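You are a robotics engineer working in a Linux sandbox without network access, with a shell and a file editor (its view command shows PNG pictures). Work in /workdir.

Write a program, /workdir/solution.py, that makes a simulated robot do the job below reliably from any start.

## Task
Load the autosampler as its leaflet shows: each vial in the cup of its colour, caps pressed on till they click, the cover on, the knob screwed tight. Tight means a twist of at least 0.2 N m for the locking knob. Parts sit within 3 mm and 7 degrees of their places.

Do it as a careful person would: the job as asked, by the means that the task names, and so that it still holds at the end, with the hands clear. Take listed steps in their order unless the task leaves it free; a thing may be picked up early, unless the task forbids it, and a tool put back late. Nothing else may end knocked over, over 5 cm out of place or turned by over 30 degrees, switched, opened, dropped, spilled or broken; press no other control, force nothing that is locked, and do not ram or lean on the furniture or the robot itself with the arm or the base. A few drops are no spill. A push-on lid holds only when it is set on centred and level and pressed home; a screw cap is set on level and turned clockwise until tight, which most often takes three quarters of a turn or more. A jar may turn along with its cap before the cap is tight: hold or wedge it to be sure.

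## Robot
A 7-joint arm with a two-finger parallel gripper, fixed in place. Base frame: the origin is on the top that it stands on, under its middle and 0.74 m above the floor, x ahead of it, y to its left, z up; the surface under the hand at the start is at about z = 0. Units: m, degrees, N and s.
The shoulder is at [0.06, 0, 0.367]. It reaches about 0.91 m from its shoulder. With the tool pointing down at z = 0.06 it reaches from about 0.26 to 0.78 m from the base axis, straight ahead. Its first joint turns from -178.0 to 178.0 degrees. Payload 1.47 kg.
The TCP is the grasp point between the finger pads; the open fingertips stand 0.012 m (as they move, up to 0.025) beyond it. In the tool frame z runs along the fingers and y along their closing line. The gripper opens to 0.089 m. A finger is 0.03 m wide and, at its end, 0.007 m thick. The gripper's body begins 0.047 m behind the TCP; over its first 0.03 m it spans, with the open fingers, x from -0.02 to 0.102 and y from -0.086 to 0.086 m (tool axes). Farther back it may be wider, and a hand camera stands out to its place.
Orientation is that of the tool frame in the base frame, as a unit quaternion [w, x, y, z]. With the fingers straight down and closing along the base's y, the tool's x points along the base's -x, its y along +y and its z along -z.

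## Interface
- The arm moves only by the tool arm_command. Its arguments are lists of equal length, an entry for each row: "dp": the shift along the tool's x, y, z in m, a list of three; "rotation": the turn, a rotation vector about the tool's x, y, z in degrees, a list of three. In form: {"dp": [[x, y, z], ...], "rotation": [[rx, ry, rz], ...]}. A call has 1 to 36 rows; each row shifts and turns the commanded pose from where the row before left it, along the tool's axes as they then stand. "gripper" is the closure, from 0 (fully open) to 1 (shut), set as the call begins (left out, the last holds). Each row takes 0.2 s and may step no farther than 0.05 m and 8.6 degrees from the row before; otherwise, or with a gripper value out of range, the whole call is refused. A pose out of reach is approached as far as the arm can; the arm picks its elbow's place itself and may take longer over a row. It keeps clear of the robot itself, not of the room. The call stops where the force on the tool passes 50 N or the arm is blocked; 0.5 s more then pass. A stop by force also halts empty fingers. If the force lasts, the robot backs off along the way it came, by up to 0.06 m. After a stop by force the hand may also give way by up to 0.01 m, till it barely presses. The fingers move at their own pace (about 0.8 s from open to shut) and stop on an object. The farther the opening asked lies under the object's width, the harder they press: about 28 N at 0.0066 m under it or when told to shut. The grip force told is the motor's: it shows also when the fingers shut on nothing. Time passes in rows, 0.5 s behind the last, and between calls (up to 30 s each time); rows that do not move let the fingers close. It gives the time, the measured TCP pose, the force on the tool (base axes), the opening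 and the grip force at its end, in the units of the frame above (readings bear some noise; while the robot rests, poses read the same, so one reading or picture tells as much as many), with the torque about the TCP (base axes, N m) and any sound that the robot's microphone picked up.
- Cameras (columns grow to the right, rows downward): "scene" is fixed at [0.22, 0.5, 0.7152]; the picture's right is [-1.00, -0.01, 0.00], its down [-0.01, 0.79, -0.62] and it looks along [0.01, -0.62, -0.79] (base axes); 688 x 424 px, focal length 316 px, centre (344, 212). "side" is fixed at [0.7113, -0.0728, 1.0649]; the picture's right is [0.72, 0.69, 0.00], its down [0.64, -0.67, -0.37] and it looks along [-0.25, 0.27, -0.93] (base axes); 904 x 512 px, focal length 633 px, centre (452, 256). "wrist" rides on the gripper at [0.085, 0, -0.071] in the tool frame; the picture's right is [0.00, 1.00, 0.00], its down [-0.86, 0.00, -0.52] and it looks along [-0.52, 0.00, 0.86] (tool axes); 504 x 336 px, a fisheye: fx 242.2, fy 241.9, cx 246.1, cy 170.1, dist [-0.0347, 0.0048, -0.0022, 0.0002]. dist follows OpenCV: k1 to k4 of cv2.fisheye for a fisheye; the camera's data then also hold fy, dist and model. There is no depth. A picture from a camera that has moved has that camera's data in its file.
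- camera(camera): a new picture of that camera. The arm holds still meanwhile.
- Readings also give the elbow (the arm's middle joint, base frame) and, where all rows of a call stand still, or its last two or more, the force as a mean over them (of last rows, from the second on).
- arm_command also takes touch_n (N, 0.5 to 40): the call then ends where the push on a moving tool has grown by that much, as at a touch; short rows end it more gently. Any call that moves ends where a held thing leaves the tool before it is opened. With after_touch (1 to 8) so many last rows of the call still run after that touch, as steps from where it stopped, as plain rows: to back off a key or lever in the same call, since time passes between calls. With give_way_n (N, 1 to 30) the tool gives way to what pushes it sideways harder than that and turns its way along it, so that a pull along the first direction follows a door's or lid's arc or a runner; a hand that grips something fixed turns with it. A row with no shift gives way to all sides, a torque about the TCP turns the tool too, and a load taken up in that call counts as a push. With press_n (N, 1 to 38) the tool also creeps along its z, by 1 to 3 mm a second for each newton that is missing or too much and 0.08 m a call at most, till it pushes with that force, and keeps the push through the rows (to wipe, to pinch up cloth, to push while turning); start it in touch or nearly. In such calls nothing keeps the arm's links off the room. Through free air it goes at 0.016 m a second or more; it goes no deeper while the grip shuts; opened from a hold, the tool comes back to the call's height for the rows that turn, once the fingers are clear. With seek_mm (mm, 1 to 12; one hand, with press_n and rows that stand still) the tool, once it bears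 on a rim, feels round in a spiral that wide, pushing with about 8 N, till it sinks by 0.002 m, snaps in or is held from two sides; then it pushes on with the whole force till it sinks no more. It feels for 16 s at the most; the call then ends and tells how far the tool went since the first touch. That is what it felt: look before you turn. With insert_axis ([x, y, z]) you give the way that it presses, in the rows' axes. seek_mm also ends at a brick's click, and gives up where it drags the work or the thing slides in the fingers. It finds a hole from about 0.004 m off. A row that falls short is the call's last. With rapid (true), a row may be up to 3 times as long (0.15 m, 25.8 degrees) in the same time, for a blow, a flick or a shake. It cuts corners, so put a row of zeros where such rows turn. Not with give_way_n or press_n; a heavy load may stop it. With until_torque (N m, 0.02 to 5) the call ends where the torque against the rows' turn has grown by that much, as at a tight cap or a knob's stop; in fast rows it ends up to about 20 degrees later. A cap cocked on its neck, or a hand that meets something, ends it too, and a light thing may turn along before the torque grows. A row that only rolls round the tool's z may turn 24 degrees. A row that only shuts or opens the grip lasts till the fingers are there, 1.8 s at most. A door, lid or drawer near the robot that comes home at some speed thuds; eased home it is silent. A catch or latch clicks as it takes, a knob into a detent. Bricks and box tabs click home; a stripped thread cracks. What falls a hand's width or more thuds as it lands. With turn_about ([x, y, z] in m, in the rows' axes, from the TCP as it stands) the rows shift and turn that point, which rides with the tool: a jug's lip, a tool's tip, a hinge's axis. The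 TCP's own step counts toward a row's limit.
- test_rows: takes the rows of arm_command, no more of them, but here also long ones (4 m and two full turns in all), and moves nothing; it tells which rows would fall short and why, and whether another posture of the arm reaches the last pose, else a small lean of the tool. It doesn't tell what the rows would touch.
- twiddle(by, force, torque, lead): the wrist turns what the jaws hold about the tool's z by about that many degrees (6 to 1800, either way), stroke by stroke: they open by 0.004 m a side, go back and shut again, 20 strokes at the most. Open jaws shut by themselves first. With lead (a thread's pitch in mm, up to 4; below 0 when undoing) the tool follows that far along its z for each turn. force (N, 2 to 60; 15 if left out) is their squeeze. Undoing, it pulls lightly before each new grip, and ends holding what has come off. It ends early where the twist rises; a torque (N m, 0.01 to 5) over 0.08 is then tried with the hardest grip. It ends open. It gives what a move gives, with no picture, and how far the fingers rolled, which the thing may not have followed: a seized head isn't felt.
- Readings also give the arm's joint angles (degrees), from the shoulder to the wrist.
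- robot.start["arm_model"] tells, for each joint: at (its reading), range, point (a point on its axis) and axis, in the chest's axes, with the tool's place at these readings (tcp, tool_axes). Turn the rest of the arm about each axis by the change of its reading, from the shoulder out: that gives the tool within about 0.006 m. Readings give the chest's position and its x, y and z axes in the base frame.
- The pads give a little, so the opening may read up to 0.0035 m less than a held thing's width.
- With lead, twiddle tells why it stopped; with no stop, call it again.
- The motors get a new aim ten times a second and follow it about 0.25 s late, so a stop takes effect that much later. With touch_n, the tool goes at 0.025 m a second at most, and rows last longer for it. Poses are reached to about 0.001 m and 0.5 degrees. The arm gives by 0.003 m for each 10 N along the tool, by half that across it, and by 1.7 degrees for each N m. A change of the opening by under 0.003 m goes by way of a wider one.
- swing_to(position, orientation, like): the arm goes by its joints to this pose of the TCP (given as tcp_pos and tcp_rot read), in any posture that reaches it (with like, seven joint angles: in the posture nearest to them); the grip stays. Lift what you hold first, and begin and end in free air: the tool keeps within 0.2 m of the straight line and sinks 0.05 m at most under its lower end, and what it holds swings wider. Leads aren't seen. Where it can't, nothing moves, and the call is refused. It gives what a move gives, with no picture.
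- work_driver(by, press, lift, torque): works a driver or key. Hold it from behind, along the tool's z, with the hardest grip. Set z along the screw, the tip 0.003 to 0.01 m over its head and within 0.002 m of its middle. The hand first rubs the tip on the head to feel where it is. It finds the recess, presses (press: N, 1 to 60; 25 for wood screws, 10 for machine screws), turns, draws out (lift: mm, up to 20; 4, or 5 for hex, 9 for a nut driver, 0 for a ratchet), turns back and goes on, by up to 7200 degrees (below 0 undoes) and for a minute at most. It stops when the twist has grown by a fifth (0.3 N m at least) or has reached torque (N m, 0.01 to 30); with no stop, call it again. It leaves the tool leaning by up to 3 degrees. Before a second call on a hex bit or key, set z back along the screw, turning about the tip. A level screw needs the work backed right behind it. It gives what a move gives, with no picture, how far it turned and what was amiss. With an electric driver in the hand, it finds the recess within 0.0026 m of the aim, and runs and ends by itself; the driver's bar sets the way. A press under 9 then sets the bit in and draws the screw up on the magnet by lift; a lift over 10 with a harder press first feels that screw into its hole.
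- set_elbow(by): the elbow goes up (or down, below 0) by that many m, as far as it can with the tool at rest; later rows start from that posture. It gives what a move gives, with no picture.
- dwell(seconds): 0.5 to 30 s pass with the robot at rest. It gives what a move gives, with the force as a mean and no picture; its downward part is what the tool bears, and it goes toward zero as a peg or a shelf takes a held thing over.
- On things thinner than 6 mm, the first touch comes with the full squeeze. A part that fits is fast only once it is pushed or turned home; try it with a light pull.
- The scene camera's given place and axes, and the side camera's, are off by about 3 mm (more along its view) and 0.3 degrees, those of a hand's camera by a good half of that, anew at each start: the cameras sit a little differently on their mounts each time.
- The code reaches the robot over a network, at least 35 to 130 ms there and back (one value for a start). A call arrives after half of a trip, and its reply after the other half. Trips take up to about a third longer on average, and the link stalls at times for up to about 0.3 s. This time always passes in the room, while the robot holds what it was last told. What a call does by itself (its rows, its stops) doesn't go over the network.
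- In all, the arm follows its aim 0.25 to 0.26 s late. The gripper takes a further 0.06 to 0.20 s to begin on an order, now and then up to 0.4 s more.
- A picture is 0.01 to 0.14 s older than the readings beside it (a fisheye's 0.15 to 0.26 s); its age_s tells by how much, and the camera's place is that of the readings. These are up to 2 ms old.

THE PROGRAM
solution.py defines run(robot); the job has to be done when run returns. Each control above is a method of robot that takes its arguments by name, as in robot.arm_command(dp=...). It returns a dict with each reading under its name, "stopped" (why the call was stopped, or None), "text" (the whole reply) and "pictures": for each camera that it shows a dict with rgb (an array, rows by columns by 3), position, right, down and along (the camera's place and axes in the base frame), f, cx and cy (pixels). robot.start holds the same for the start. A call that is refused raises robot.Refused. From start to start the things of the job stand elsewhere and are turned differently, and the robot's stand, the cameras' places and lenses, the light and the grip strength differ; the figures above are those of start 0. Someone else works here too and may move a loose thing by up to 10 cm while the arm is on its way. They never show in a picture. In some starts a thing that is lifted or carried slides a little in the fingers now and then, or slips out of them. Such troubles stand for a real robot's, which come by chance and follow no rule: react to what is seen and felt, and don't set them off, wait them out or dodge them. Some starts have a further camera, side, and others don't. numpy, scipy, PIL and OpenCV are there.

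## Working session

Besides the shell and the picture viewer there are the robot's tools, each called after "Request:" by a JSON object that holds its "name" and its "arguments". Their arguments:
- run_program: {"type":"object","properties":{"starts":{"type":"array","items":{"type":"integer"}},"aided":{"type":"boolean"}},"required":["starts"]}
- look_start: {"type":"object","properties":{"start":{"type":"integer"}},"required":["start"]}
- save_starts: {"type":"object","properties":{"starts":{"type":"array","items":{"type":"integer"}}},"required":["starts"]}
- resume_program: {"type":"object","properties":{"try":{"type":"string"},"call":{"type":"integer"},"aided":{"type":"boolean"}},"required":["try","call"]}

Start 0 reads:
clock: 0.0
tcp_pos: [0.4545, -0.0883, 0.3516]
tcp_rot: [0.0, 0.0, 1.0, 0.0]
ft_force: [-0.1, 0.3, 0.3]
wrist_torque: [-0.01, -0.02, 0.0]
finger_gap: 0.0888
grip_force: 0.1
joint angles: [-99.7, -50.6, 65.2, 123.3, 44.7, 85.5, 129.8]
elbow: [0.1436, 0.2014, 0.5707]
chest position: [-0.0, 0.0, 0.3669]
chest axes: [[1.0, -0.0004, 0.0], [0.0004, 1.0, 0.0], [0.0, 0.0, 1.0]]
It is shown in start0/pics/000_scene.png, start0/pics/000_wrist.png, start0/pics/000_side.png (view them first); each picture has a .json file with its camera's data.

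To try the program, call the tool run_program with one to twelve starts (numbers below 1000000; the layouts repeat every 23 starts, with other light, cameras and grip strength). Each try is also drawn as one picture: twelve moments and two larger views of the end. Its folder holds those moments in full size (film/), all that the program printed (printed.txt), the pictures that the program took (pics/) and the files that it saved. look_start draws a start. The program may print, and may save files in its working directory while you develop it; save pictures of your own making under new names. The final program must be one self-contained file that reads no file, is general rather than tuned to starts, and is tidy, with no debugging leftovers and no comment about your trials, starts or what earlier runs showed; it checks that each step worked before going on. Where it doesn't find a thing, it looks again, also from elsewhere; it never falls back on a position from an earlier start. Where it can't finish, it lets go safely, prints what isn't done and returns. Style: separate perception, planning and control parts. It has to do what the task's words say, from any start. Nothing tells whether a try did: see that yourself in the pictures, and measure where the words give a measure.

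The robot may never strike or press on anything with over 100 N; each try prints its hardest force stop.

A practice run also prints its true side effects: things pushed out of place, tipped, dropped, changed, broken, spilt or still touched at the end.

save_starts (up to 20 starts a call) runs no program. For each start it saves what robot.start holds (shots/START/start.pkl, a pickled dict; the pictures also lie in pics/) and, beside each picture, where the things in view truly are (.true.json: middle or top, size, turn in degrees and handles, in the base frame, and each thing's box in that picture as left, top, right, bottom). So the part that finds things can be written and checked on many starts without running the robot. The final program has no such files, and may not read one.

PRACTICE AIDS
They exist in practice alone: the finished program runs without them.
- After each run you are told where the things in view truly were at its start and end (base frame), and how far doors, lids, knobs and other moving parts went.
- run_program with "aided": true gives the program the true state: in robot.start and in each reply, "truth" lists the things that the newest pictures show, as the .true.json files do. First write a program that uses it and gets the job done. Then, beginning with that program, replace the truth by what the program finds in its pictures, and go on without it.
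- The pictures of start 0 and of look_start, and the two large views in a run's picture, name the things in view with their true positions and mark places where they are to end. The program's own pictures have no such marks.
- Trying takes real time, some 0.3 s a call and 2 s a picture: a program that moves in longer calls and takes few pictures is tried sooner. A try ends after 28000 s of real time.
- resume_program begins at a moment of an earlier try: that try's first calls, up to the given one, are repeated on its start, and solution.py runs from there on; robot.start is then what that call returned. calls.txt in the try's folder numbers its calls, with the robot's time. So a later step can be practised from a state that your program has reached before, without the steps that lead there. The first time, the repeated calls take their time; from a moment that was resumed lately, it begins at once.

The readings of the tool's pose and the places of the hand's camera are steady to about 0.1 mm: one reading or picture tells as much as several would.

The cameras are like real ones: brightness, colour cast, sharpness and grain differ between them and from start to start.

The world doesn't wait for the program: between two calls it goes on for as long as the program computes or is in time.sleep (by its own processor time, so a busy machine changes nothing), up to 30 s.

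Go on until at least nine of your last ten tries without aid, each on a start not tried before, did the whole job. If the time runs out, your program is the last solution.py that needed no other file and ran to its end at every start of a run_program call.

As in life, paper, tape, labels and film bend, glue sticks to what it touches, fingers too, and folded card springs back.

```bash
cd /workdir; ls -laR . | head -50; for f in start0/pics/*.json; do echo $f; cat $f; echo; done; nproc; free -g; python3 -c "import cv2, scipy, numpy; print(cv2.__version__, scipy.__version__, numpy.__version__)"; pip list 2>/dev/null
```

```text
.:
total 16
drwxr-xr-x  4 agent agent 4096 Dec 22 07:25 .
drwxr-xr-x 22 root  root  4096 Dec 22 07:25 ..
drwxr-xr-x  2 agent agent 4096 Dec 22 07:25 pics
drwxr-xr-x  3 agent agent 4096 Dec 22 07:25 start0

./pics:
total 8
drwxr-xr-x 2 agent agent 4096 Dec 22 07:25 .
drwxr-xr-x 4 agent agent 4096 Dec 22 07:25 ..

./start0:
total 12
drwxr-xr-x 3 agent agent 4096 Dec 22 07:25 .
drwxr-xr-x 4 agent agent 4096 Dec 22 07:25 ..
drwxr-xr-x 2 agent agent 4096 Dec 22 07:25 pics

./start0/pics:
total 1252
drwxr-xr-x 2 agent agent   4096 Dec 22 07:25 .
drwxr-xr-x 3 agent agent   4096 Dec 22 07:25 ..
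-rw-r--r-- 1 agent agent    193 Jan  1  1970 000_scene.json
-rw-r--r-- 1 agent agent 391482 Jan  1  1970 000_scene.png
-rw-r--r-- 1 agent agent    198 Jan  1  1970 000_side.json
-rw-r--r-- 1 agent agent 636950 Jan  1  1970 000_side.png
-rw-r--r-- 1 agent agent    272 Jan  1  1970 000_wrist.json
-rw-r--r-- 1 agent agent 228536 Jan  1  1970 000_wrist.png
start0/pics/000_scene.json
{"position": [0.22, 0.5, 0.7152], "right": [-0.9999, -0.015, 0.0], "down": [-0.0118, 0.7874, -0.6164], "along": [0.0093, -0.6163, -0.7875], "f": 316.2, "cx": 344.0, "cy": 212.0, "age_s": 0.081}
start0/pics/000_side.json
{"position": [0.7113, -0.0728, 1.0649], "right": [0.7241, 0.6897, 0.0], "down": [0.6409, -0.6728, -0.3695], "along": [-0.2548, 0.2675, -0.9292], "f": 632.7, "cx": 452.0, "cy": 256.0, "age_s": 0.062}
start0/pics/000_wrist.json
{"position": [0.3701, -0.0879, 0.4225], "right": [0.0001, 1.0, -0.0002], "down": [0.8554, 0.0001, 0.518], "along": [0.518, -0.0003, -0.8554], "f": 242.2, "cx": 246.1, "cy": 170.1, "fy": 241.9, "dist": [-0.0347, 0.0048, -0.0022, 0.0002], "model": "fisheye", "age_s": 0.208}
2
               total        used        free      shared  buff/cache   available
Mem:               3           0           3           0           0           3
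Swap:              0           0           0
4.12.0 1.16.1 2.3.5
```

View /workdir/start0/pics/000_scene.png

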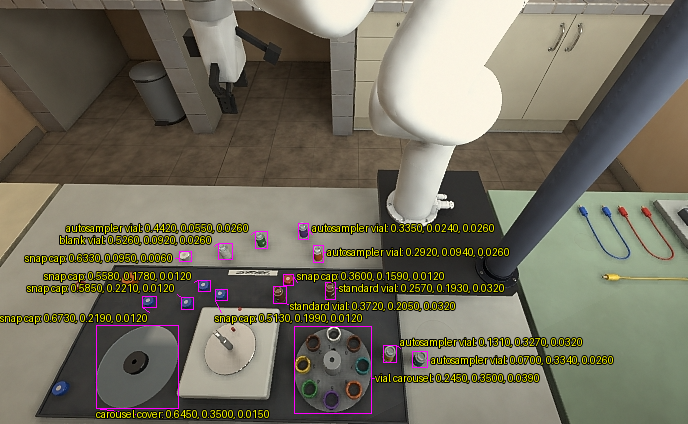

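View /workdir/start0/pics/000_wrist.png

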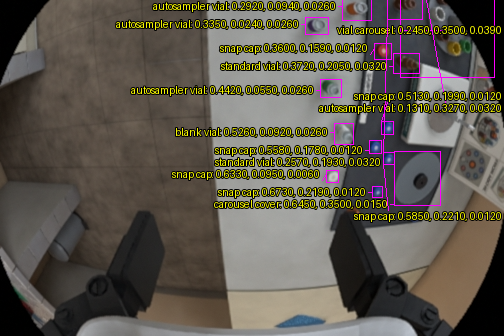

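View /workdir/start0/pics/000_side.png

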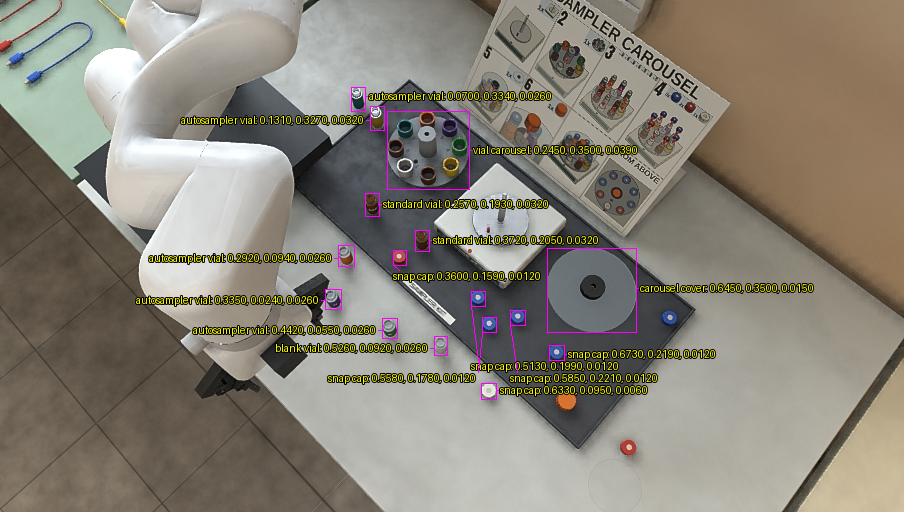

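Request:
{"name": "save_starts", "arguments": {"starts": [0,1,2,3,4,5,6,7,8,9,10,11,12,13,14,15,16,17,18,19]}}

```text
shots/0: start.pkl, pics/000_scene.true.json, pics/000_wrist.true.json, pics/000_side.true.json
shots/1: start.pkl, pics/000_scene.true.json, pics/000_wrist.true.json, pics/000_side.true.json
shots/2: start.pkl, pics/000_scene.true.json, pics/000_wrist.true.json, pics/000_side.true.json
shots/3: start.pkl, pics/000_scene.true.json, pics/000_wrist.true.json, pics/000_side.true.json
shots/4: start.pkl, pics/000_scene.true.json, pics/000_wrist.true.json, pics/000_side.true.json
shots/5: start.pkl, pics/000_scene.true.json, pics/000_wrist.true.json, pics/000_side.true.json
shots/6: start.pkl, pics/000_scene.true.json, pics/000_wrist.true.json, pics/000_side.true.json
shots/7: start.pkl, pics/000_scene.true.json, pics/000_wrist.true.json, pics/000_side.true.json
shots/8: start.pkl, pics/000_scene.true.json, pics/000_wrist.true.json, pics/000_side.true.json
shots/9: start.pkl, pics/000_scene.true.json, pics/000_wrist.true.json, pics/000_side.true.json
shots/10: start.pkl, pics/000_scene.true.json, pics/000_wrist.true.json, pics/000_side.true.json
shots/11: start.pkl, pics/000_scene.true.json, pics/000_wrist.true.json, pics/000_side.true.json
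shots/12: start.pkl, pics/000_scene.true.json, pics/000_wrist.true.json, pics/000_side.true.json
shots/13: start.pkl, pics/000_scene.true.json, pics/000_wrist.true.json, pics/000_side.true.json
shots/14: start.pkl, pics/000_scene.true.json, pics/000_wrist.true.json, pics/000_side.true.json
shots/15: start.pkl, pics/000_scene.true.json, pics/000_wrist.true.json, pics/000_side.true.json
shots/16: start.pkl, pics/000_scene.true.json, pics/000_wrist.true.json, pics/000_side.true.json
shots/17: start.pkl, pics/000_scene.true.json, pics/000_wrist.true.json, pics/000_side.true.json
shots/18: start.pkl, pics/000_scene.true.json, pics/000_wrist.true.json, pics/000_side.true.json
shots/19: start.pkl, pics/000_scene.true.json, pics/000_wrist.true.json, pics/000_side.true.json
```

Request:
{"name": "save_starts", "arguments": {"starts": [20,21,22,23,24,25,26,27,28,29,30,31,32,33,34,35,36,37,38,39]}}

```text
shots/20: start.pkl, pics/000_scene.true.json, pics/000_wrist.true.json, pics/000_side.true.json
shots/21: start.pkl, pics/000_scene.true.json, pics/000_wrist.true.json, pics/000_side.true.json
shots/22: start.pkl, pics/000_scene.true.json, pics/000_wrist.true.json, pics/000_side.true.json
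shots/23: start.pkl, pics/000_scene.true.json, pics/000_wrist.true.json, pics/000_side.true.json
shots/24: start.pkl, pics/000_scene.true.json, pics/000_wrist.true.json, pics/000_side.true.json
shots/25: start.pkl, pics/000_scene.true.json, pics/000_wrist.true.json, pics/000_side.true.json
shots/26: start.pkl, pics/000_scene.true.json, pics/000_wrist.true.json, pics/000_side.true.json
shots/27: start.pkl, pics/000_scene.true.json, pics/000_wrist.true.json, pics/000_side.true.json
shots/28: start.pkl, pics/000_scene.true.json, pics/000_wrist.true.json, pics/000_side.true.json
shots/29: start.pkl, pics/000_scene.true.json, pics/000_wrist.true.json, pics/000_side.true.json
shots/30: start.pkl, pics/000_scene.true.json, pics/000_wrist.true.json, pics/000_side.true.json
shots/31: start.pkl, pics/000_scene.true.json, pics/000_wrist.true.json, pics/000_side.true.json
shots/32: start.pkl, pics/000_scene.true.json, pics/000_wrist.true.json, pics/000_side.true.json
shots/33: start.pkl, pics/000_scene.true.json, pics/000_wrist.true.json, pics/000_side.true.json
shots/34: start.pkl, pics/000_scene.true.json, pics/000_wrist.true.json, pics/000_side.true.json
shots/35: start.pkl, pics/000_scene.true.json, pics/000_wrist.true.json, pics/000_side.true.json
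shots/36: start.pkl, pics/000_scene.true.json, pics/000_wrist.true.json, pics/000_side.true.json
shots/37: start.pkl, pics/000_scene.true.json, pics/000_wrist.true.json, pics/000_side.true.json
shots/38: start.pkl, pics/000_scene.true.json, pics/000_wrist.true.json, pics/000_side.true.json
shots/39: start.pkl, pics/000_scene.true.json, pics/000_wrist.true.json, pics/000_side.true.json
```

```bash
cd /workdir; ls shots/0/pics; for c in scene wrist side; do python3 -c "
import json
d=json.load(open('shots/0/pics/000_$c.true.json'))
print(type(d))
if isinstance(d,dict):
    for k,v in d.items():
        print(k)
        if isinstance(v,list):
            for x in v: print('  ',x)
        else: print(v)
else:
    for x in d: print(x)
"; done; python3 -c "
import pickle
d=pickle.load(open('shots/0/start.pkl','rb'))
for k,v in d.items():
    if k!='pictures': print(k,v)
for k,v in d['pictures'].items(): print(k,{a:(b if a!='rgb' else b.shape) for a,b in v.items()})
"
```

```text
000_scene.json
000_scene.png
000_scene.true.json
000_side.json
000_side.png
000_side.true.json
000_wrist.json
000_wrist.png
000_wrist.true.json
<class 'dict'>
time_s
0.0
things
   {'name': 'vial carousel', 'centre': [0.245, 0.35, 0.039], 'size': [0.156, 0.156, 0.066], 'yaw': 0.0, 'tilt': 0, 'foot_top_z': [0.006, 0.072], 'box': [294, 326, 371, 413]}
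   {'name': 'blank vial', 'centre': [0.526, 0.092, 0.026], 'size': [0.022, 0.022, 0.052], 'yaw': -23.0, 'tilt': 0, 'foot_top_z': [0.0, 0.052], 'box': [218, 243, 232, 259]}
   {'name': 'standard vial', 'centre': [0.372, 0.205, 0.032], 'size': [0.022, 0.022, 0.052], 'yaw': -40.0, 'tilt': 0, 'foot_top_z': [0.006, 0.058], 'box': [273, 286, 286, 303]}
   {'name': 'autosampler vial', 'centre': [0.131, 0.327, 0.032], 'size': [0.022, 0.022, 0.052], 'yaw': -22.0, 'tilt': 0, 'foot_top_z': [0.006, 0.058], 'box': [383, 345, 396, 362]}
   {'name': 'autosampler vial', 'centre': [0.442, 0.055, 0.026], 'size': [0.022, 0.022, 0.052], 'yaw': -131.0, 'tilt': 0, 'foot_top_z': [0.0, 0.052], 'box': [255, 231, 267, 248]}
   {'name': 'autosampler vial', 'centre': [0.335, 0.024, 0.026], 'size': [0.022, 0.022, 0.052], 'yaw': 71.0, 'tilt': 0, 'foot_top_z': [0.0, 0.052], 'box': [298, 223, 308, 239]}
   {'name': 'autosampler vial', 'centre': [0.292, 0.094, 0.026], 'size': [0.022, 0.022, 0.052], 'yaw': 136.0, 'tilt': 0, 'foot_top_z': [0.0, 0.052], 'box': [313, 245, 323, 262]}
   {'name': 'autosampler vial', 'centre': [0.07, 0.334, 0.026], 'size': [0.022, 0.022, 0.052], 'yaw': 125.0, 'tilt': 0, 'foot_top_z': [0.0, 0.052], 'box': [412, 351, 427, 367]}
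   {'name': 'standard vial', 'centre': [0.257, 0.193, 0.032], 'size': [0.022, 0.022, 0.052], 'yaw': -118.0, 'tilt': 0, 'foot_top_z': [0.006, 0.058], 'box': [325, 282, 335, 299]}
   {'name': 'carousel cover', 'centre': [0.645, 0.35, 0.015], 'size': [0.156, 0.156, 0.018], 'yaw': 0.0, 'tilt': 0, 'foot_top_z': [0.006, 0.024], 'box': [96, 325, 178, 408]}
   {'name': 'snap cap', 'centre': [0.633, 0.095, 0.006], 'size': [0.024, 0.024, 0.012], 'yaw': 106.0, 'tilt': 0, 'foot_top_z': [0.0, 0.012], 'box': [179, 251, 191, 261]}
   {'name': 'snap cap', 'centre': [0.36, 0.159, 0.012], 'size': [0.024, 0.024, 0.012], 'yaw': -79.0, 'tilt': 0, 'foot_top_z': [0.006, 0.018], 'box': [283, 274, 293, 285]}
   {'name': 'snap cap', 'centre': [0.513, 0.199, 0.012], 'size': [0.024, 0.024, 0.012], 'yaw': 115.0, 'tilt': 0, 'foot_top_z': [0.006, 0.018], 'box': [215, 289, 227, 300]}
   {'name': 'snap cap', 'centre': [0.585, 0.221, 0.012], 'size': [0.024, 0.024, 0.012], 'yaw': -174.0, 'tilt': 0, 'foot_top_z': [0.006, 0.018], 'box': [181, 297, 193, 309]}
   {'name': 'snap cap', 'centre': [0.673, 0.219, 0.012], 'size': [0.024, 0.024, 0.012], 'yaw': 100.0, 'tilt': 0, 'foot_top_z': [0.006, 0.018], 'box': [142, 296, 156, 307]}
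   {'name': 'snap cap', 'centre': [0.558, 0.178, 0.012], 'size': [0.024, 0.024, 0.012], 'yaw': -53.0, 'tilt': 0, 'foot_top_z': [0.006, 0.018], 'box': [198, 280, 210, 291]}
<class 'dict'>
time_s
0.0
things
   {'name': 'vial carousel', 'centre': [0.245, 0.35, 0.039], 'size': [0.156, 0.156, 0.066], 'yaw': 0.0, 'tilt': 0, 'foot_top_z': [0.006, 0.072], 'box': [400, -37, 494, 77]}
   {'name': 'blank vial', 'centre': [0.526, 0.092, 0.026], 'size': [0.022, 0.022, 0.052], 'yaw': -23.0, 'tilt': 0, 'foot_top_z': [0.0, 0.052], 'box': [334, 123, 353, 144]}
   {'name': 'standard vial', 'centre': [0.372, 0.205, 0.032], 'size': [0.022, 0.022, 0.052], 'yaw': -40.0, 'tilt': 0, 'foot_top_z': [0.006, 0.058], 'box': [393, 53, 419, 73]}
   {'name': 'autosampler vial', 'centre': [0.131, 0.327, 0.032], 'size': [0.022, 0.022, 0.052], 'yaw': -22.0, 'tilt': 0, 'foot_top_z': [0.006, 0.058], 'box': [425, -47, 466, -6]}
   {'name': 'autosampler vial', 'centre': [0.442, 0.055, 0.026], 'size': [0.022, 0.022, 0.052], 'yaw': -131.0, 'tilt': 0, 'foot_top_z': [0.0, 0.052], 'box': [320, 79, 341, 97]}
   {'name': 'autosampler vial', 'centre': [0.335, 0.024, 0.026], 'size': [0.022, 0.022, 0.052], 'yaw': 71.0, 'tilt': 0, 'foot_top_z': [0.0, 0.052], 'box': [305, 17, 328, 34]}
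   {'name': 'autosampler vial', 'centre': [0.292, 0.094, 0.026], 'size': [0.022, 0.022, 0.052], 'yaw': 136.0, 'tilt': 0, 'foot_top_z': [0.0, 0.052], 'box': [342, -3, 371, 20]}
   {'name': 'autosampler vial', 'centre': [0.07, 0.334, 0.026], 'size': [0.022, 0.022, 0.052], 'yaw': 125.0, 'tilt': 0, 'foot_top_z': [0.0, 0.052]}
   {'name': 'standard vial', 'centre': [0.257, 0.193, 0.032], 'size': [0.022, 0.022, 0.052], 'yaw': -118.0, 'tilt': 0, 'foot_top_z': [0.006, 0.058], 'box': [387, -10, 422, 19]}
   {'name': 'carousel cover', 'centre': [0.645, 0.35, 0.015], 'size': [0.156, 0.156, 0.018], 'yaw': 0.0, 'tilt': 0, 'foot_top_z': [0.006, 0.024], 'box': [394, 151, 440, 205]}
   {'name': 'snap cap', 'centre': [0.633, 0.095, 0.006], 'size': [0.024, 0.024, 0.012], 'yaw': 106.0, 'tilt': 0, 'foot_top_z': [0.0, 0.012], 'box': [326, 170, 338, 182]}
   {'name': 'snap cap', 'centre': [0.36, 0.159, 0.012], 'size': [0.024, 0.024, 0.012], 'yaw': -79.0, 'tilt': 0, 'foot_top_z': [0.006, 0.018], 'box': [374, 43, 391, 59]}
   {'name': 'snap cap', 'centre': [0.513, 0.199, 0.012], 'size': [0.024, 0.024, 0.012], 'yaw': 115.0, 'tilt': 0, 'foot_top_z': [0.006, 0.018], 'box': [381, 121, 393, 134]}
   {'name': 'snap cap', 'centre': [0.585, 0.221, 0.012], 'size': [0.024, 0.024, 0.012], 'yaw': -174.0, 'tilt': 0, 'foot_top_z': [0.006, 0.018], 'box': [383, 152, 394, 164]}
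   {'name': 'snap cap', 'centre': [0.673, 0.219, 0.012], 'size': [0.024, 0.024, 0.012], 'yaw': 100.0, 'tilt': 0, 'foot_top_z': [0.006, 0.018], 'box': [372, 186, 382, 197]}
   {'name': 'snap cap', 'centre': [0.558, 0.178, 0.012], 'size': [0.024, 0.024, 0.012], 'yaw': -53.0, 'tilt': 0, 'foot_top_z': [0.006, 0.018], 'box': [369, 140, 381, 153]}
<class 'dict'>
time_s
0.0
things
   {'name': 'vial carousel', 'centre': [0.245, 0.35, 0.039], 'size': [0.156, 0.156, 0.066], 'yaw': 0.0, 'tilt': 0, 'foot_top_z': [0.006, 0.072], 'box': [387, 111, 469, 189]}
   {'name': 'blank vial', 'centre': [0.526, 0.092, 0.026], 'size': [0.022, 0.022, 0.052], 'yaw': -23.0, 'tilt': 0, 'foot_top_z': [0.0, 0.052], 'box': [434, 336, 447, 355]}
   {'name': 'standard vial', 'centre': [0.372, 0.205, 0.032], 'size': [0.022, 0.022, 0.052], 'yaw': -40.0, 'tilt': 0, 'foot_top_z': [0.006, 0.058], 'box': [415, 230, 429, 251]}
   {'name': 'autosampler vial', 'centre': [0.131, 0.327, 0.032], 'size': [0.022, 0.022, 0.052], 'yaw': -22.0, 'tilt': 0, 'foot_top_z': [0.006, 0.058], 'box': [370, 106, 384, 130]}
   {'name': 'autosampler vial', 'centre': [0.442, 0.055, 0.026], 'size': [0.022, 0.022, 0.052], 'yaw': -131.0, 'tilt': 0, 'foot_top_z': [0.0, 0.052], 'box': [382, 318, 397, 338]}
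   {'name': 'autosampler vial', 'centre': [0.335, 0.024, 0.026], 'size': [0.022, 0.022, 0.052], 'yaw': 71.0, 'tilt': 0, 'foot_top_z': [0.0, 0.052], 'box': [325, 289, 341, 309]}
   {'name': 'autosampler vial', 'centre': [0.292, 0.094, 0.026], 'size': [0.022, 0.022, 0.052], 'yaw': 136.0, 'tilt': 0, 'foot_top_z': [0.0, 0.052], 'box': [338, 245, 354, 266]}
   {'name': 'autosampler vial', 'centre': [0.07, 0.334, 0.026], 'size': [0.022, 0.022, 0.052], 'yaw': 125.0, 'tilt': 0, 'foot_top_z': [0.0, 0.052], 'box': [351, 87, 365, 111]}
   {'name': 'standard vial', 'centre': [0.257, 0.193, 0.032], 'size': [0.022, 0.022, 0.052], 'yaw': -118.0, 'tilt': 0, 'foot_top_z': [0.006, 0.058], 'box': [365, 193, 379, 216]}
   {'name': 'carousel cover', 'centre': [0.645, 0.35, 0.015], 'size': [0.156, 0.156, 0.018], 'yaw': 0.0, 'tilt': 0, 'foot_top_z': [0.006, 0.024], 'box': [547, 248, 636, 332]}
   {'name': 'snap cap', 'centre': [0.633, 0.095, 0.006], 'size': [0.024, 0.024, 0.012], 'yaw': 106.0, 'tilt': 0, 'foot_top_z': [0.0, 0.012], 'box': [481, 383, 496, 399]}
   {'name': 'snap cap', 'centre': [0.36, 0.159, 0.012], 'size': [0.024, 0.024, 0.012], 'yaw': -79.0, 'tilt': 0, 'foot_top_z': [0.006, 0.018], 'box': [393, 250, 406, 265]}
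   {'name': 'snap cap', 'centre': [0.513, 0.199, 0.012], 'size': [0.024, 0.024, 0.012], 'yaw': 115.0, 'tilt': 0, 'foot_top_z': [0.006, 0.018], 'box': [471, 291, 485, 306]}
   {'name': 'snap cap', 'centre': [0.585, 0.221, 0.012], 'size': [0.024, 0.024, 0.012], 'yaw': -174.0, 'tilt': 0, 'foot_top_z': [0.006, 0.018], 'box': [510, 310, 525, 325]}
   {'name': 'snap cap', 'centre': [0.673, 0.219, 0.012], 'size': [0.024, 0.024, 0.012], 'yaw': 100.0, 'tilt': 0, 'foot_top_z': [0.006, 0.018], 'box': [549, 345, 564, 360]}
   {'name': 'snap cap', 'centre': [0.558, 0.178, 0.012], 'size': [0.024, 0.024, 0.012], 'yaw': -53.0, 'tilt': 0, 'foot_top_z': [0.006, 0.018], 'box': [482, 317, 496, 332]}
stopped None
text clock: 0.0
tcp_pos: [0.4545, -0.0883, 0.3516]
tcp_rot: [0.0, 0.0, 1.0, 0.0]
ft_force: [-0.1, 0.3, 0.3]
wrist_torque: [-0.01, -0.02, 0.0]
finger_gap: 0.0888
grip_force: 0.1
joint angles: [-99.7, -50.6, 65.2, 123.3, 44.7, 85.5, 129.8]
elbow: [0.1436, 0.2014, 0.5707]
chest position: [-0.0, 0.0, 0.3669]
chest axes: [[1.0, -0.0004, 0.0], [0.0004, 1.0, 0.0], [0.0, 0.0, 1.0]]
clock 0.0
tcp_pos [0.4545, -0.0883, 0.3516]
tcp_rot [0.0, 0.0, 1.0, 0.0]
ft_force [-0.1, 0.3, 0.3]
wrist_torque [-0.01, -0.02, 0.0]
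finger_gap 0.0888
grip_force 0.1
joint angles [-99.7, -50.6, 65.2, 123.3, 44.7, 85.5, 129.8]
elbow [0.1436, 0.2014, 0.5707]
chest position [-0.0, 0.0, 0.3669]
chest axes [[1.0, -0.0004, 0.0], [0.0004, 1.0, 0.0], [0.0, 0.0, 1.0]]
arm_model {'at': [-99.73, -50.55, 65.16, 123.33, 44.66, 85.53, 129.76], 'range': [[-175.0, 175.0], [-116.0, 118.0], [-175.0, 175.0], [-3.0, 181.0], [-175.0, 175.0], [-95.0, 178.0], [-175.0, 175.0]], 'point': [[0.06, 0.0, 0.0], [0.06, 0.0, 0.0], [0.0983, 0.223, 0.1862], [0.1428, 0.2011, 0.2032], [0.4059, -0.0297, 0.2314], [0.4059, -0.0297, 0.2314], [0.4546, -0.0881, 0.1344]], 'axis': [[0.0, 0.0, 1.0], [0.9856, -0.1691, 0.0], [0.1306, 0.7611, 0.6354], [0.5115, 0.4973, -0.7008], [0.6379, -0.7662, -0.0781], [0.7685, 0.6398, 0.0], [-0.0001, 0.0001, -1.0]], 'slides': [False, False, False, False, False, False, False], 'tcp': [0.4545, -0.0881, -0.0154], 'tool_axes': [[-1.0, -0.0003, 0.0001], [-0.0003, 1.0, 0.0001], [-0.0001, 0.0001, -1.0]]}
scene {'position': array([0.22  , 0.5   , 0.7152]), 'right': array([-0.9999, -0.015 ,  0.    ]), 'down': array([-0.0118,  0.7874, -0.6164]), 'along': array([ 0.0093, -0.6163, -0.7875]), 'f': 316.2, 'cx': 344.0, 'cy': 212.0, 'age_s': 0.081, 'rgb': (424, 688, 3)}
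wrist {'position': array([ 0.3701, -0.0879,  0.4225]), 'right': array([ 1.e-04,  1.e+00, -2.e-04]), 'down': array([8.554e-01, 1.000e-04, 5.180e-01]), 'along': array([ 5.180e-01, -3.000e-04, -8.554e-01]), 'f': 242.2, 'cx': 246.1, 'cy': 170.1, 'fy': 241.9, 'dist': array([-0.0347,  0.0048, -0.0022,  0.0002]), 'model': 'fisheye', 'age_s': 0.208, 'rgb': (336, 504, 3)}
side {'position': array([ 0.7113, -0.0728,  1.0649]), 'right': array([0.7241, 0.6897, 0.    ]), 'down': array([ 0.6409, -0.6728, -0.3695]), 'along': array([-0.2548,  0.2675, -0.9292]), 'f': 632.7, 'cx': 452.0, 'cy': 256.0, 'age_s': 0.062, 'rgb': (512, 904, 3)}
```

View /workdir/shots/0/pics/000_side.png

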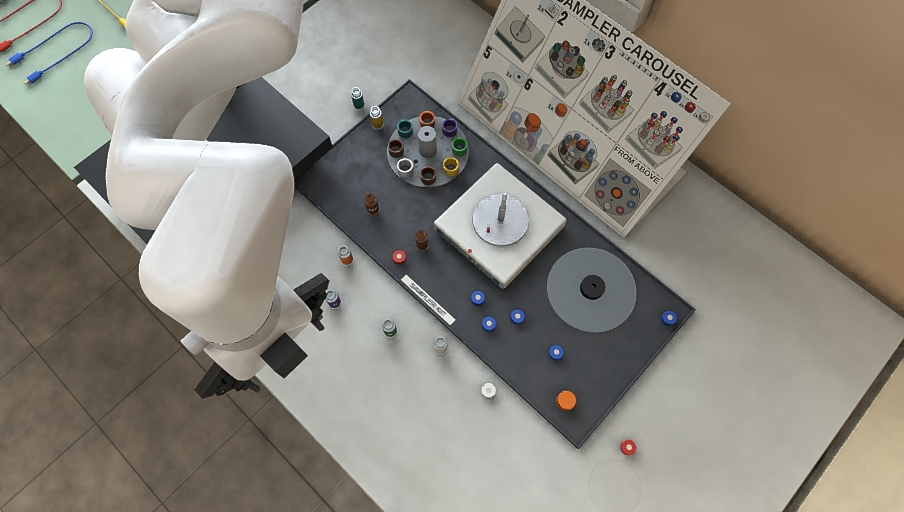

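```bash
cd /workdir; mkdir -p tmp; cat > tmp/mont.py <<'E'
import cv2,numpy as np,sys
def mont(files,cols,out,size=None,labels=None):
    ims=[cv2.imread(f) if isinstance(f,str) else f for f in files]
    if size is None: size=(ims[0].shape[1],ims[0].shape[0])
    ims=[cv2.resize(i,size,interpolation=cv2.INTER_AREA if i.shape[1]>size[0] else cv2.INTER_CUBIC) for i in ims]
    if labels:
        for i,l in zip(ims,labels): cv2.putText(i,str(l),(5,18),0,0.6,(0,255,255),2)
    while len(ims)%cols: ims.append(np.zeros_like(ims[0]))
    cv2.imwrite(out,np.vstack([np.hstack(ims[i:i+cols]) for i in range(0,len(ims),cols)]))
E
python3 -c "
import sys; sys.path.insert(0,'tmp')
from mont import *
mont([f'shots/{i}/pics/000_side.png' for i in range(1,7)],2,'tmp/m1.png',labels=range(1,7))
mont([f'shots/{i}/pics/000_scene.png' for i in range(1,13)],3,'tmp/m2.png',labels=range(1,13))
import json,pickle
for i in range(40):
    d=pickle.load(open(f'shots/{i}/start.pkl','rb'))
    t=json.load(open(f'shots/{i}/pics/000_side.true.json'))['things']+json.load(open(f'shots/{i}/pics/000_scene.true.json'))['things']
    g=lambda n:[(x['centre'],x['yaw']) for x in t if x['name']==n][:1]
    print(i,d['tcp_pos'],d['tcp_rot'],{k:(np.round(v['position'],2).tolist(),v['rgb'].shape[:2],round(v['f'])) for k,v in d['pictures'].items()},g('vial carousel'),g('carousel cover'))
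"
```

```text
0 [0.4545, -0.0883, 0.3516] [0.0, 0.0, 1.0, 0.0] {'scene': ([0.22, 0.5, 0.72], (424, 688), 316), 'wrist': ([0.37, -0.09, 0.42], (336, 504), 242), 'side': ([0.71, -0.07, 1.06], (512, 904), 633)} [([0.245, 0.35, 0.039], 0.0)] [([0.645, 0.35, 0.015], 0.0)]
1 [0.2765, -0.2607, 0.3249] [0.0, 0.0, 1.0, 0.0] {'scene': ([0.05, -0.5, 0.56], (424, 688), 304), 'wrist': ([0.19, -0.26, 0.4], (336, 504), 242), 'side': ([0.44, 0.03, 1.05], (512, 904), 532)} [([0.655, -0.4, 0.039], 180.0)] [([0.255, -0.4, 0.015], -180.0)]
2 [0.4601, -0.0497, 0.2828] [0.0, -0.001, 1.0, 0.0] {'scene': ([0.4, 0.5, 0.72], (424, 688), 312), 'wrist': ([0.38, -0.05, 0.35], (336, 504), 242), 'side': ([0.42, 0.25, 1.17], (512, 904), 502)} [([0.758, -0.15, 0.039], 75.0)] [([0.305, -0.15, 0.015], 180.0)]
3 [0.2757, 0.356, 0.2876] [0.0, 0.0, 1.0, 0.0] {'scene': ([0.4, 0.65, 0.56], (424, 688), 256), 'wrist': ([0.19, 0.36, 0.36], (336, 504), 242), 'side': ([-0.15, 0.64, 1.38], (512, 904), 703)} [([0.401, 0.717, 0.039], 99.0)] [([0.4, 0.255, 0.015], -90.0)]
4 [0.4611, 0.0383, 0.2875] [0.0, 0.0, 1.0, 0.0] {'scene': ([0.4, -0.5, 0.72], (424, 688), 288), 'wrist': ([0.38, 0.04, 0.36], (336, 504), 242), 'side': ([0.45, 0.01, 1.13], (512, 904), 553)} [([0.705, -0.35, 0.039], 180.0)] [([0.305, -0.35, 0.015], 180.0)]
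5 [0.1522, 0.4457, 0.3774] [0.0, 0.0, 1.0, 0.0] {'scene': ([0.4, -0.65, 0.72], (424, 688), 270), 'wrist': ([0.07, 0.44, 0.45], (336, 504), 242), 'side': ([0.65, -0.05, 1.08], (512, 904), 508)} [([0.229, 0.405, 0.039], 80.0)] [([0.645, 0.4, 0.015], 0.0)]
6 [0.4473, 0.0957, 0.3689] [0.0, 0.0, 1.0, 0.0] {'scene': ([0.4, 0.5, 0.72], (424, 688), 231), 'wrist': ([0.36, 0.09, 0.44], (336, 504), 242), 'side': ([0.31, 0.21, 1.13], (512, 904), 542)} [([0.746, 0.18, 0.039], -135.0)] [([0.463, -0.103, 0.015], -135.0)]
7 [0.458, -0.0676, 0.2991] [0.0, -0.001, 1.0, 0.0] {'scene': ([0.22, 0.5, 0.72], (424, 688), 227), 'wrist': ([0.37, -0.07, 0.37], (336, 504), 242), 'side': ([0.52, 0.14, 1.1], (512, 904), 538)} [([0.705, -0.25, 0.039], 180.0)] [([0.305, -0.25, 0.015], 180.0)]
8 [0.4061, 0.3469, 0.36] [0.0, 0.0, 1.0, 0.0] {'scene': ([0.22, -0.5, 0.56], (424, 688), 317), 'wrist': ([0.32, 0.35, 0.43], (336, 504), 242), 'side': ([0.73, 0.1, 1.07], (512, 904), 595)} [([0.746, 0.18, 0.039], -135.0)] [([0.463, -0.103, 0.015], -135.0)]
9 [0.4358, 0.2618, 0.3625] [0.0, 0.0, 1.0, 0.0] {'scene': ([0.05, 0.65, 0.72], (424, 688), 288), 'wrist': ([0.35, 0.26, 0.43], (336, 504), 242), 'side': ([-0.08, 0.33, 1.11], (512, 904), 619)} [([0.4, 0.655, 0.039], -90.0)] [([0.4, 0.255, 0.015], -90.0)]
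10 [0.2626, 0.2879, 0.3377] [0.0, 0.0, 1.0, 0.0] {'scene': ([0.4, -0.65, 0.56], (424, 688), 335), 'wrist': ([0.18, 0.29, 0.41], (336, 504), 242), 'side': ([0.45, -0.03, 1.02], (512, 904), 642)} [([0.245, 0.4, 0.039], 0.0)] [([0.645, 0.4, 0.015], 0.0)]
11 [0.2123, 0.4258, 0.2937] [0.0, 0.0, 1.0, 0.0] {'scene': ([0.05, -0.65, 0.56], (424, 688), 227), 'wrist': ([0.13, 0.43, 0.36], (336, 504), 242), 'side': ([0.28, 0.31, 1.08], (512, 904), 520)} [([0.746, 0.18, 0.039], -135.0)] [([0.463, -0.103, 0.015], -135.0)]
12 [0.4618, -0.0334, 0.3058] [0.0, 0.0, 1.0, 0.0] {'scene': ([0.22, 0.65, 0.72], (424, 688), 296), 'wrist': ([0.38, -0.03, 0.38], (336, 504), 242), 'side': ([0.61, 0.2, 1.5], (512, 904), 703)} [([0.693, 0.136, 0.039], 49.0)] [([0.392, -0.173, 0.015], -135.0)]
13 [0.44, 0.3025, 0.321] [0.0, 0.0, 1.0, 0.0] {'scene': ([0.05, 0.65, 0.72], (424, 688), 352), 'wrist': ([0.35, 0.3, 0.39], (336, 504), 242), 'side': ([0.66, 0.14, 1.11], (512, 904), 630)} [([0.746, 0.251, 0.039], -135.0)] [([0.463, -0.032, 0.015], -135.0)]
14 [0.3919, -0.019, 0.358] [0.001, 0.0, 1.0, -0.001] {'scene': ([0.22, -0.65, 0.72], (424, 688), 267), 'wrist': ([0.31, -0.02, 0.43], (336, 504), 242), 'side': ([0.37, 0.01, 1.08], (512, 904), 597)} [([0.264, 0.349, 0.039], -84.0)] [([0.645, 0.35, 0.015], 0.0)]
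15 [0.2907, -0.3482, 0.3455] [0.0, 0.0, 1.0, 0.0] {'scene': ([0.4, 0.5, 0.56], (424, 688), 275), 'wrist': ([0.2, -0.35, 0.42], (336, 504), 242), 'side': ([0.57, 0.29, 1.08], (512, 904), 536)} [([0.705, -0.25, 0.039], 180.0)] [([0.305, -0.25, 0.015], 180.0)]
16 [0.2521, 0.27, 0.3164] [0.0, 0.0, 1.0, 0.0] {'scene': ([0.05, 0.65, 0.56], (424, 688), 266), 'wrist': ([0.17, 0.27, 0.39], (336, 504), 242), 'side': ([0.46, 0.67, 1.39], (512, 904), 673)} [([0.735, 0.242, 0.039], -132.0)] [([0.463, -0.032, 0.015], -135.0)]
17 [0.457, -0.0736, 0.3304] [0.0, 0.0, 1.0, 0.0] {'scene': ([0.22, 0.65, 0.56], (424, 688), 306), 'wrist': ([0.37, -0.07, 0.4], (336, 504), 242), 'side': ([0.43, 0.37, 1.06], (512, 904), 467)} [([0.746, 0.18, 0.039], -135.0)] [([0.463, -0.103, 0.015], -135.0)]
18 [0.276, 0.3332, 0.3487] [0.0, 0.0, 1.0, 0.0] {'scene': ([0.05, -0.65, 0.56], (424, 688), 285), 'wrist': ([0.19, 0.33, 0.42], (336, 504), 242), 'side': ([0.42, 0.4, 1.04], (512, 904), 528)} [([0.746, 0.18, 0.039], -135.0)] [([0.463, -0.103, 0.015], -135.0)]
19 [0.3339, 0.126, 0.305] [0.0, 0.0, 1.0, 0.0] {'scene': ([0.22, -0.5, 0.72], (424, 688), 239), 'wrist': ([0.25, 0.13, 0.38], (336, 504), 242), 'side': ([0.07, 0.46, 1.37], (512, 904), 703)} [([0.675, 0.109, 0.039], -135.0)] [([0.392, -0.173, 0.015], -135.0)]
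20 [0.3095, -0.3498, 0.3607] [0.0, 0.0, 1.0, 0.0] {'scene': ([0.4, 0.5, 0.72], (424, 688), 262), 'wrist': ([0.23, -0.35, 0.43], (336, 504), 242), 'side': ([0.6, 0.08, 1.07], (512, 904), 571)} [([0.655, -0.4, 0.039], 180.0)] [([0.255, -0.4, 0.015], -180.0)]
21 [0.2618, 0.2718, 0.3379] [0.0, 0.0, 1.0, 0.0] {'scene': ([0.4, 0.5, 0.56], (424, 688), 235), 'wrist': ([0.18, 0.27, 0.41], (336, 504), 242), 'side': ([0.17, 0.75, 1.35], (512, 904), 703)} [([0.675, 0.322, 0.039], -135.0)] [([0.392, 0.039, 0.015], -135.0)]
22 [0.297, -0.3725, 0.3765] [0.0, 0.0, 1.0, 0.0] {'scene': ([0.05, -0.5, 0.56], (424, 688), 227), 'wrist': ([0.21, -0.37, 0.45], (336, 504), 242), 'side': ([0.7, -0.02, 1.09], (512, 904), 598)} [([0.705, -0.35, 0.039], 180.0)] [([0.305, -0.35, 0.015], 180.0)]
23 [0.3589, 0.1291, 0.3886] [0.0, 0.0, 1.0, 0.0] {'scene': ([0.4, -0.65, 0.72], (424, 688), 343), 'wrist': ([0.27, 0.13, 0.46], (336, 504), 242), 'side': ([0.71, -0.02, 1.08], (512, 904), 590)} [([0.245, 0.35, 0.039], 0.0)] [([0.645, 0.35, 0.015], 0.0)]
24 [0.4391, -0.1461, 0.3363] [0.0, 0.0, 1.0, 0.0] {'scene': ([0.4, -0.5, 0.72], (424, 688), 283), 'wrist': ([0.35, -0.15, 0.41], (336, 504), 242), 'side': ([0.16, -0.41, 1.01], (512, 904), 577)} [([0.655, -0.4, 0.039], 180.0)] [([0.255, -0.4, 0.015], -180.0)]
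25 [0.4108, 0.2133, 0.3384] [0.0, 0.0, 1.0, 0.0] {'scene': ([0.4, 0.5, 0.56], (424, 688), 336), 'wrist': ([0.32, 0.21, 0.41], (336, 504), 242), 'side': ([0.5, 0.45, 1.48], (512, 904), 703)} [([0.758, -0.15, 0.039], 75.0)] [([0.305, -0.15, 0.015], 180.0)]
26 [0.3074, 0.3686, 0.3824] [0.0, 0.0, 1.0, 0.0] {'scene': ([0.05, 0.65, 0.72], (424, 688), 285), 'wrist': ([0.22, 0.37, 0.45], (336, 504), 242), 'side': ([0.07, 0.5, 1.45], (512, 904), 703)} [([0.401, 0.717, 0.039], 99.0)] [([0.4, 0.255, 0.015], -90.0)]
27 [0.457, -0.0748, 0.3182] [0.0, -0.001, 1.0, 0.0] {'scene': ([0.22, -0.5, 0.72], (424, 688), 318), 'wrist': ([0.37, -0.08, 0.39], (336, 504), 242), 'side': ([0.53, 0.27, 1.42], (512, 904), 703)} [([0.705, -0.35, 0.039], 180.0)] [([0.305, -0.35, 0.015], 180.0)]
28 [0.2744, 0.2595, 0.2796] [0.0, 0.0, 1.0, 0.0] {'scene': ([0.4, -0.65, 0.72], (424, 688), 290), 'wrist': ([0.19, 0.26, 0.35], (336, 504), 242), 'side': ([0.61, -0.06, 1.02], (512, 904), 614)} [([0.229, 0.405, 0.039], 80.0)] [([0.645, 0.4, 0.015], 0.0)]
29 [0.4619, -0.0316, 0.3021] [0.0, 0.0, 1.0, 0.0] {'scene': ([0.22, 0.5, 0.72], (424, 688), 324), 'wrist': ([0.38, -0.03, 0.37], (336, 504), 242), 'side': ([0.44, 0.45, 1.09], (512, 904), 624)} [([0.746, 0.18, 0.039], -135.0)] [([0.463, -0.103, 0.015], -135.0)]
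30 [0.3948, 0.1317, 0.3329] [0.0, 0.0, 1.0, 0.0] {'scene': ([0.4, 0.5, 0.56], (424, 688), 266), 'wrist': ([0.31, 0.13, 0.4], (336, 504), 242), 'side': ([0.64, 0.1, 1.09], (512, 904), 534)} [([0.705, -0.25, 0.039], 180.0)] [([0.305, -0.25, 0.015], 180.0)]
31 [0.4098, -0.2153, 0.3849] [0.0, 0.0, 1.0, 0.0] {'scene': ([0.05, 0.5, 0.72], (424, 688), 260), 'wrist': ([0.32, -0.22, 0.46], (336, 504), 242), 'side': ([0.3, 0.18, 1.1], (512, 904), 675)} [([0.746, 0.18, 0.039], -135.0)] [([0.463, -0.103, 0.015], -135.0)]
32 [0.3743, 0.1676, 0.3201] [0.0, 0.0, 1.0, 0.0] {'scene': ([0.05, 0.65, 0.56], (424, 688), 227), 'wrist': ([0.29, 0.17, 0.39], (336, 504), 242), 'side': ([-0.08, 0.22, 1.1], (512, 904), 703)} [([0.4, 0.655, 0.039], -90.0)] [([0.4, 0.255, 0.015], -90.0)]
33 [0.4602, -0.0498, 0.3477] [0.0, 0.0, 1.0, 0.0] {'scene': ([0.05, 0.5, 0.56], (424, 688), 253), 'wrist': ([0.37, -0.05, 0.42], (336, 504), 242), 'side': ([0.52, 0.1, 1.05], (512, 904), 553)} [([0.245, 0.4, 0.039], 0.0)] [([0.645, 0.4, 0.015], 0.0)]
34 [0.3604, -0.0248, 0.3889] [0.0, 0.0, 1.0, 0.0] {'scene': ([0.4, 0.5, 0.72], (424, 688), 306), 'wrist': ([0.28, -0.02, 0.46], (336, 504), 242), 'side': ([0.35, 0.26, 1.09], (512, 904), 593)} [([0.746, 0.18, 0.039], -135.0)] [([0.463, -0.103, 0.015], -135.0)]
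35 [0.4534, 0.0268, 0.3567] [0.0, 0.001, 1.0, 0.0] {'scene': ([0.22, 0.5, 0.56], (424, 688), 259), 'wrist': ([0.37, 0.03, 0.43], (336, 504), 242), 'side': ([0.22, 0.2, 1.16], (512, 904), 703)} [([0.693, 0.136, 0.039], 49.0)] [([0.392, -0.173, 0.015], -135.0)]
36 [0.4363, -0.1545, 0.3517] [0.0, 0.0, 1.0, 0.0] {'scene': ([0.05, 0.65, 0.72], (424, 688), 318), 'wrist': ([0.35, -0.15, 0.42], (336, 504), 242), 'side': ([0.34, 0.35, 1.14], (512, 904), 538)} [([0.746, 0.251, 0.039], -135.0)] [([0.463, -0.032, 0.015], -135.0)]
37 [0.3748, 0.1136, 0.3785] [0.0, 0.0, 1.0, 0.0] {'scene': ([0.22, -0.5, 0.72], (424, 688), 350), 'wrist': ([0.29, 0.11, 0.45], (336, 504), 242), 'side': ([0.61, -0.0, 1.07], (512, 904), 624)} [([0.264, 0.349, 0.039], -84.0)] [([0.645, 0.35, 0.015], 0.0)]
38 [0.3715, -0.3452, 0.372] [0.0, 0.0, 1.0, 0.0] {'scene': ([0.4, 0.5, 0.72], (424, 688), 325), 'wrist': ([0.29, -0.35, 0.44], (336, 504), 242), 'side': ([0.35, 0.1, 1.13], (512, 904), 685)} [([0.705, -0.25, 0.039], 180.0)] [([0.305, -0.25, 0.015], 180.0)]
39 [0.3696, 0.3267, 0.2949] [0.0, 0.0, 1.0, 0.0] {'scene': ([0.22, -0.5, 0.72], (424, 688), 334), 'wrist': ([0.28, 0.33, 0.37], (336, 504), 242), 'side': ([0.62, 0.26, 1.09], (512, 904), 537)} [([0.735, 0.242, 0.039], -132.0)] [([0.463, -0.032, 0.015], -135.0)]
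```

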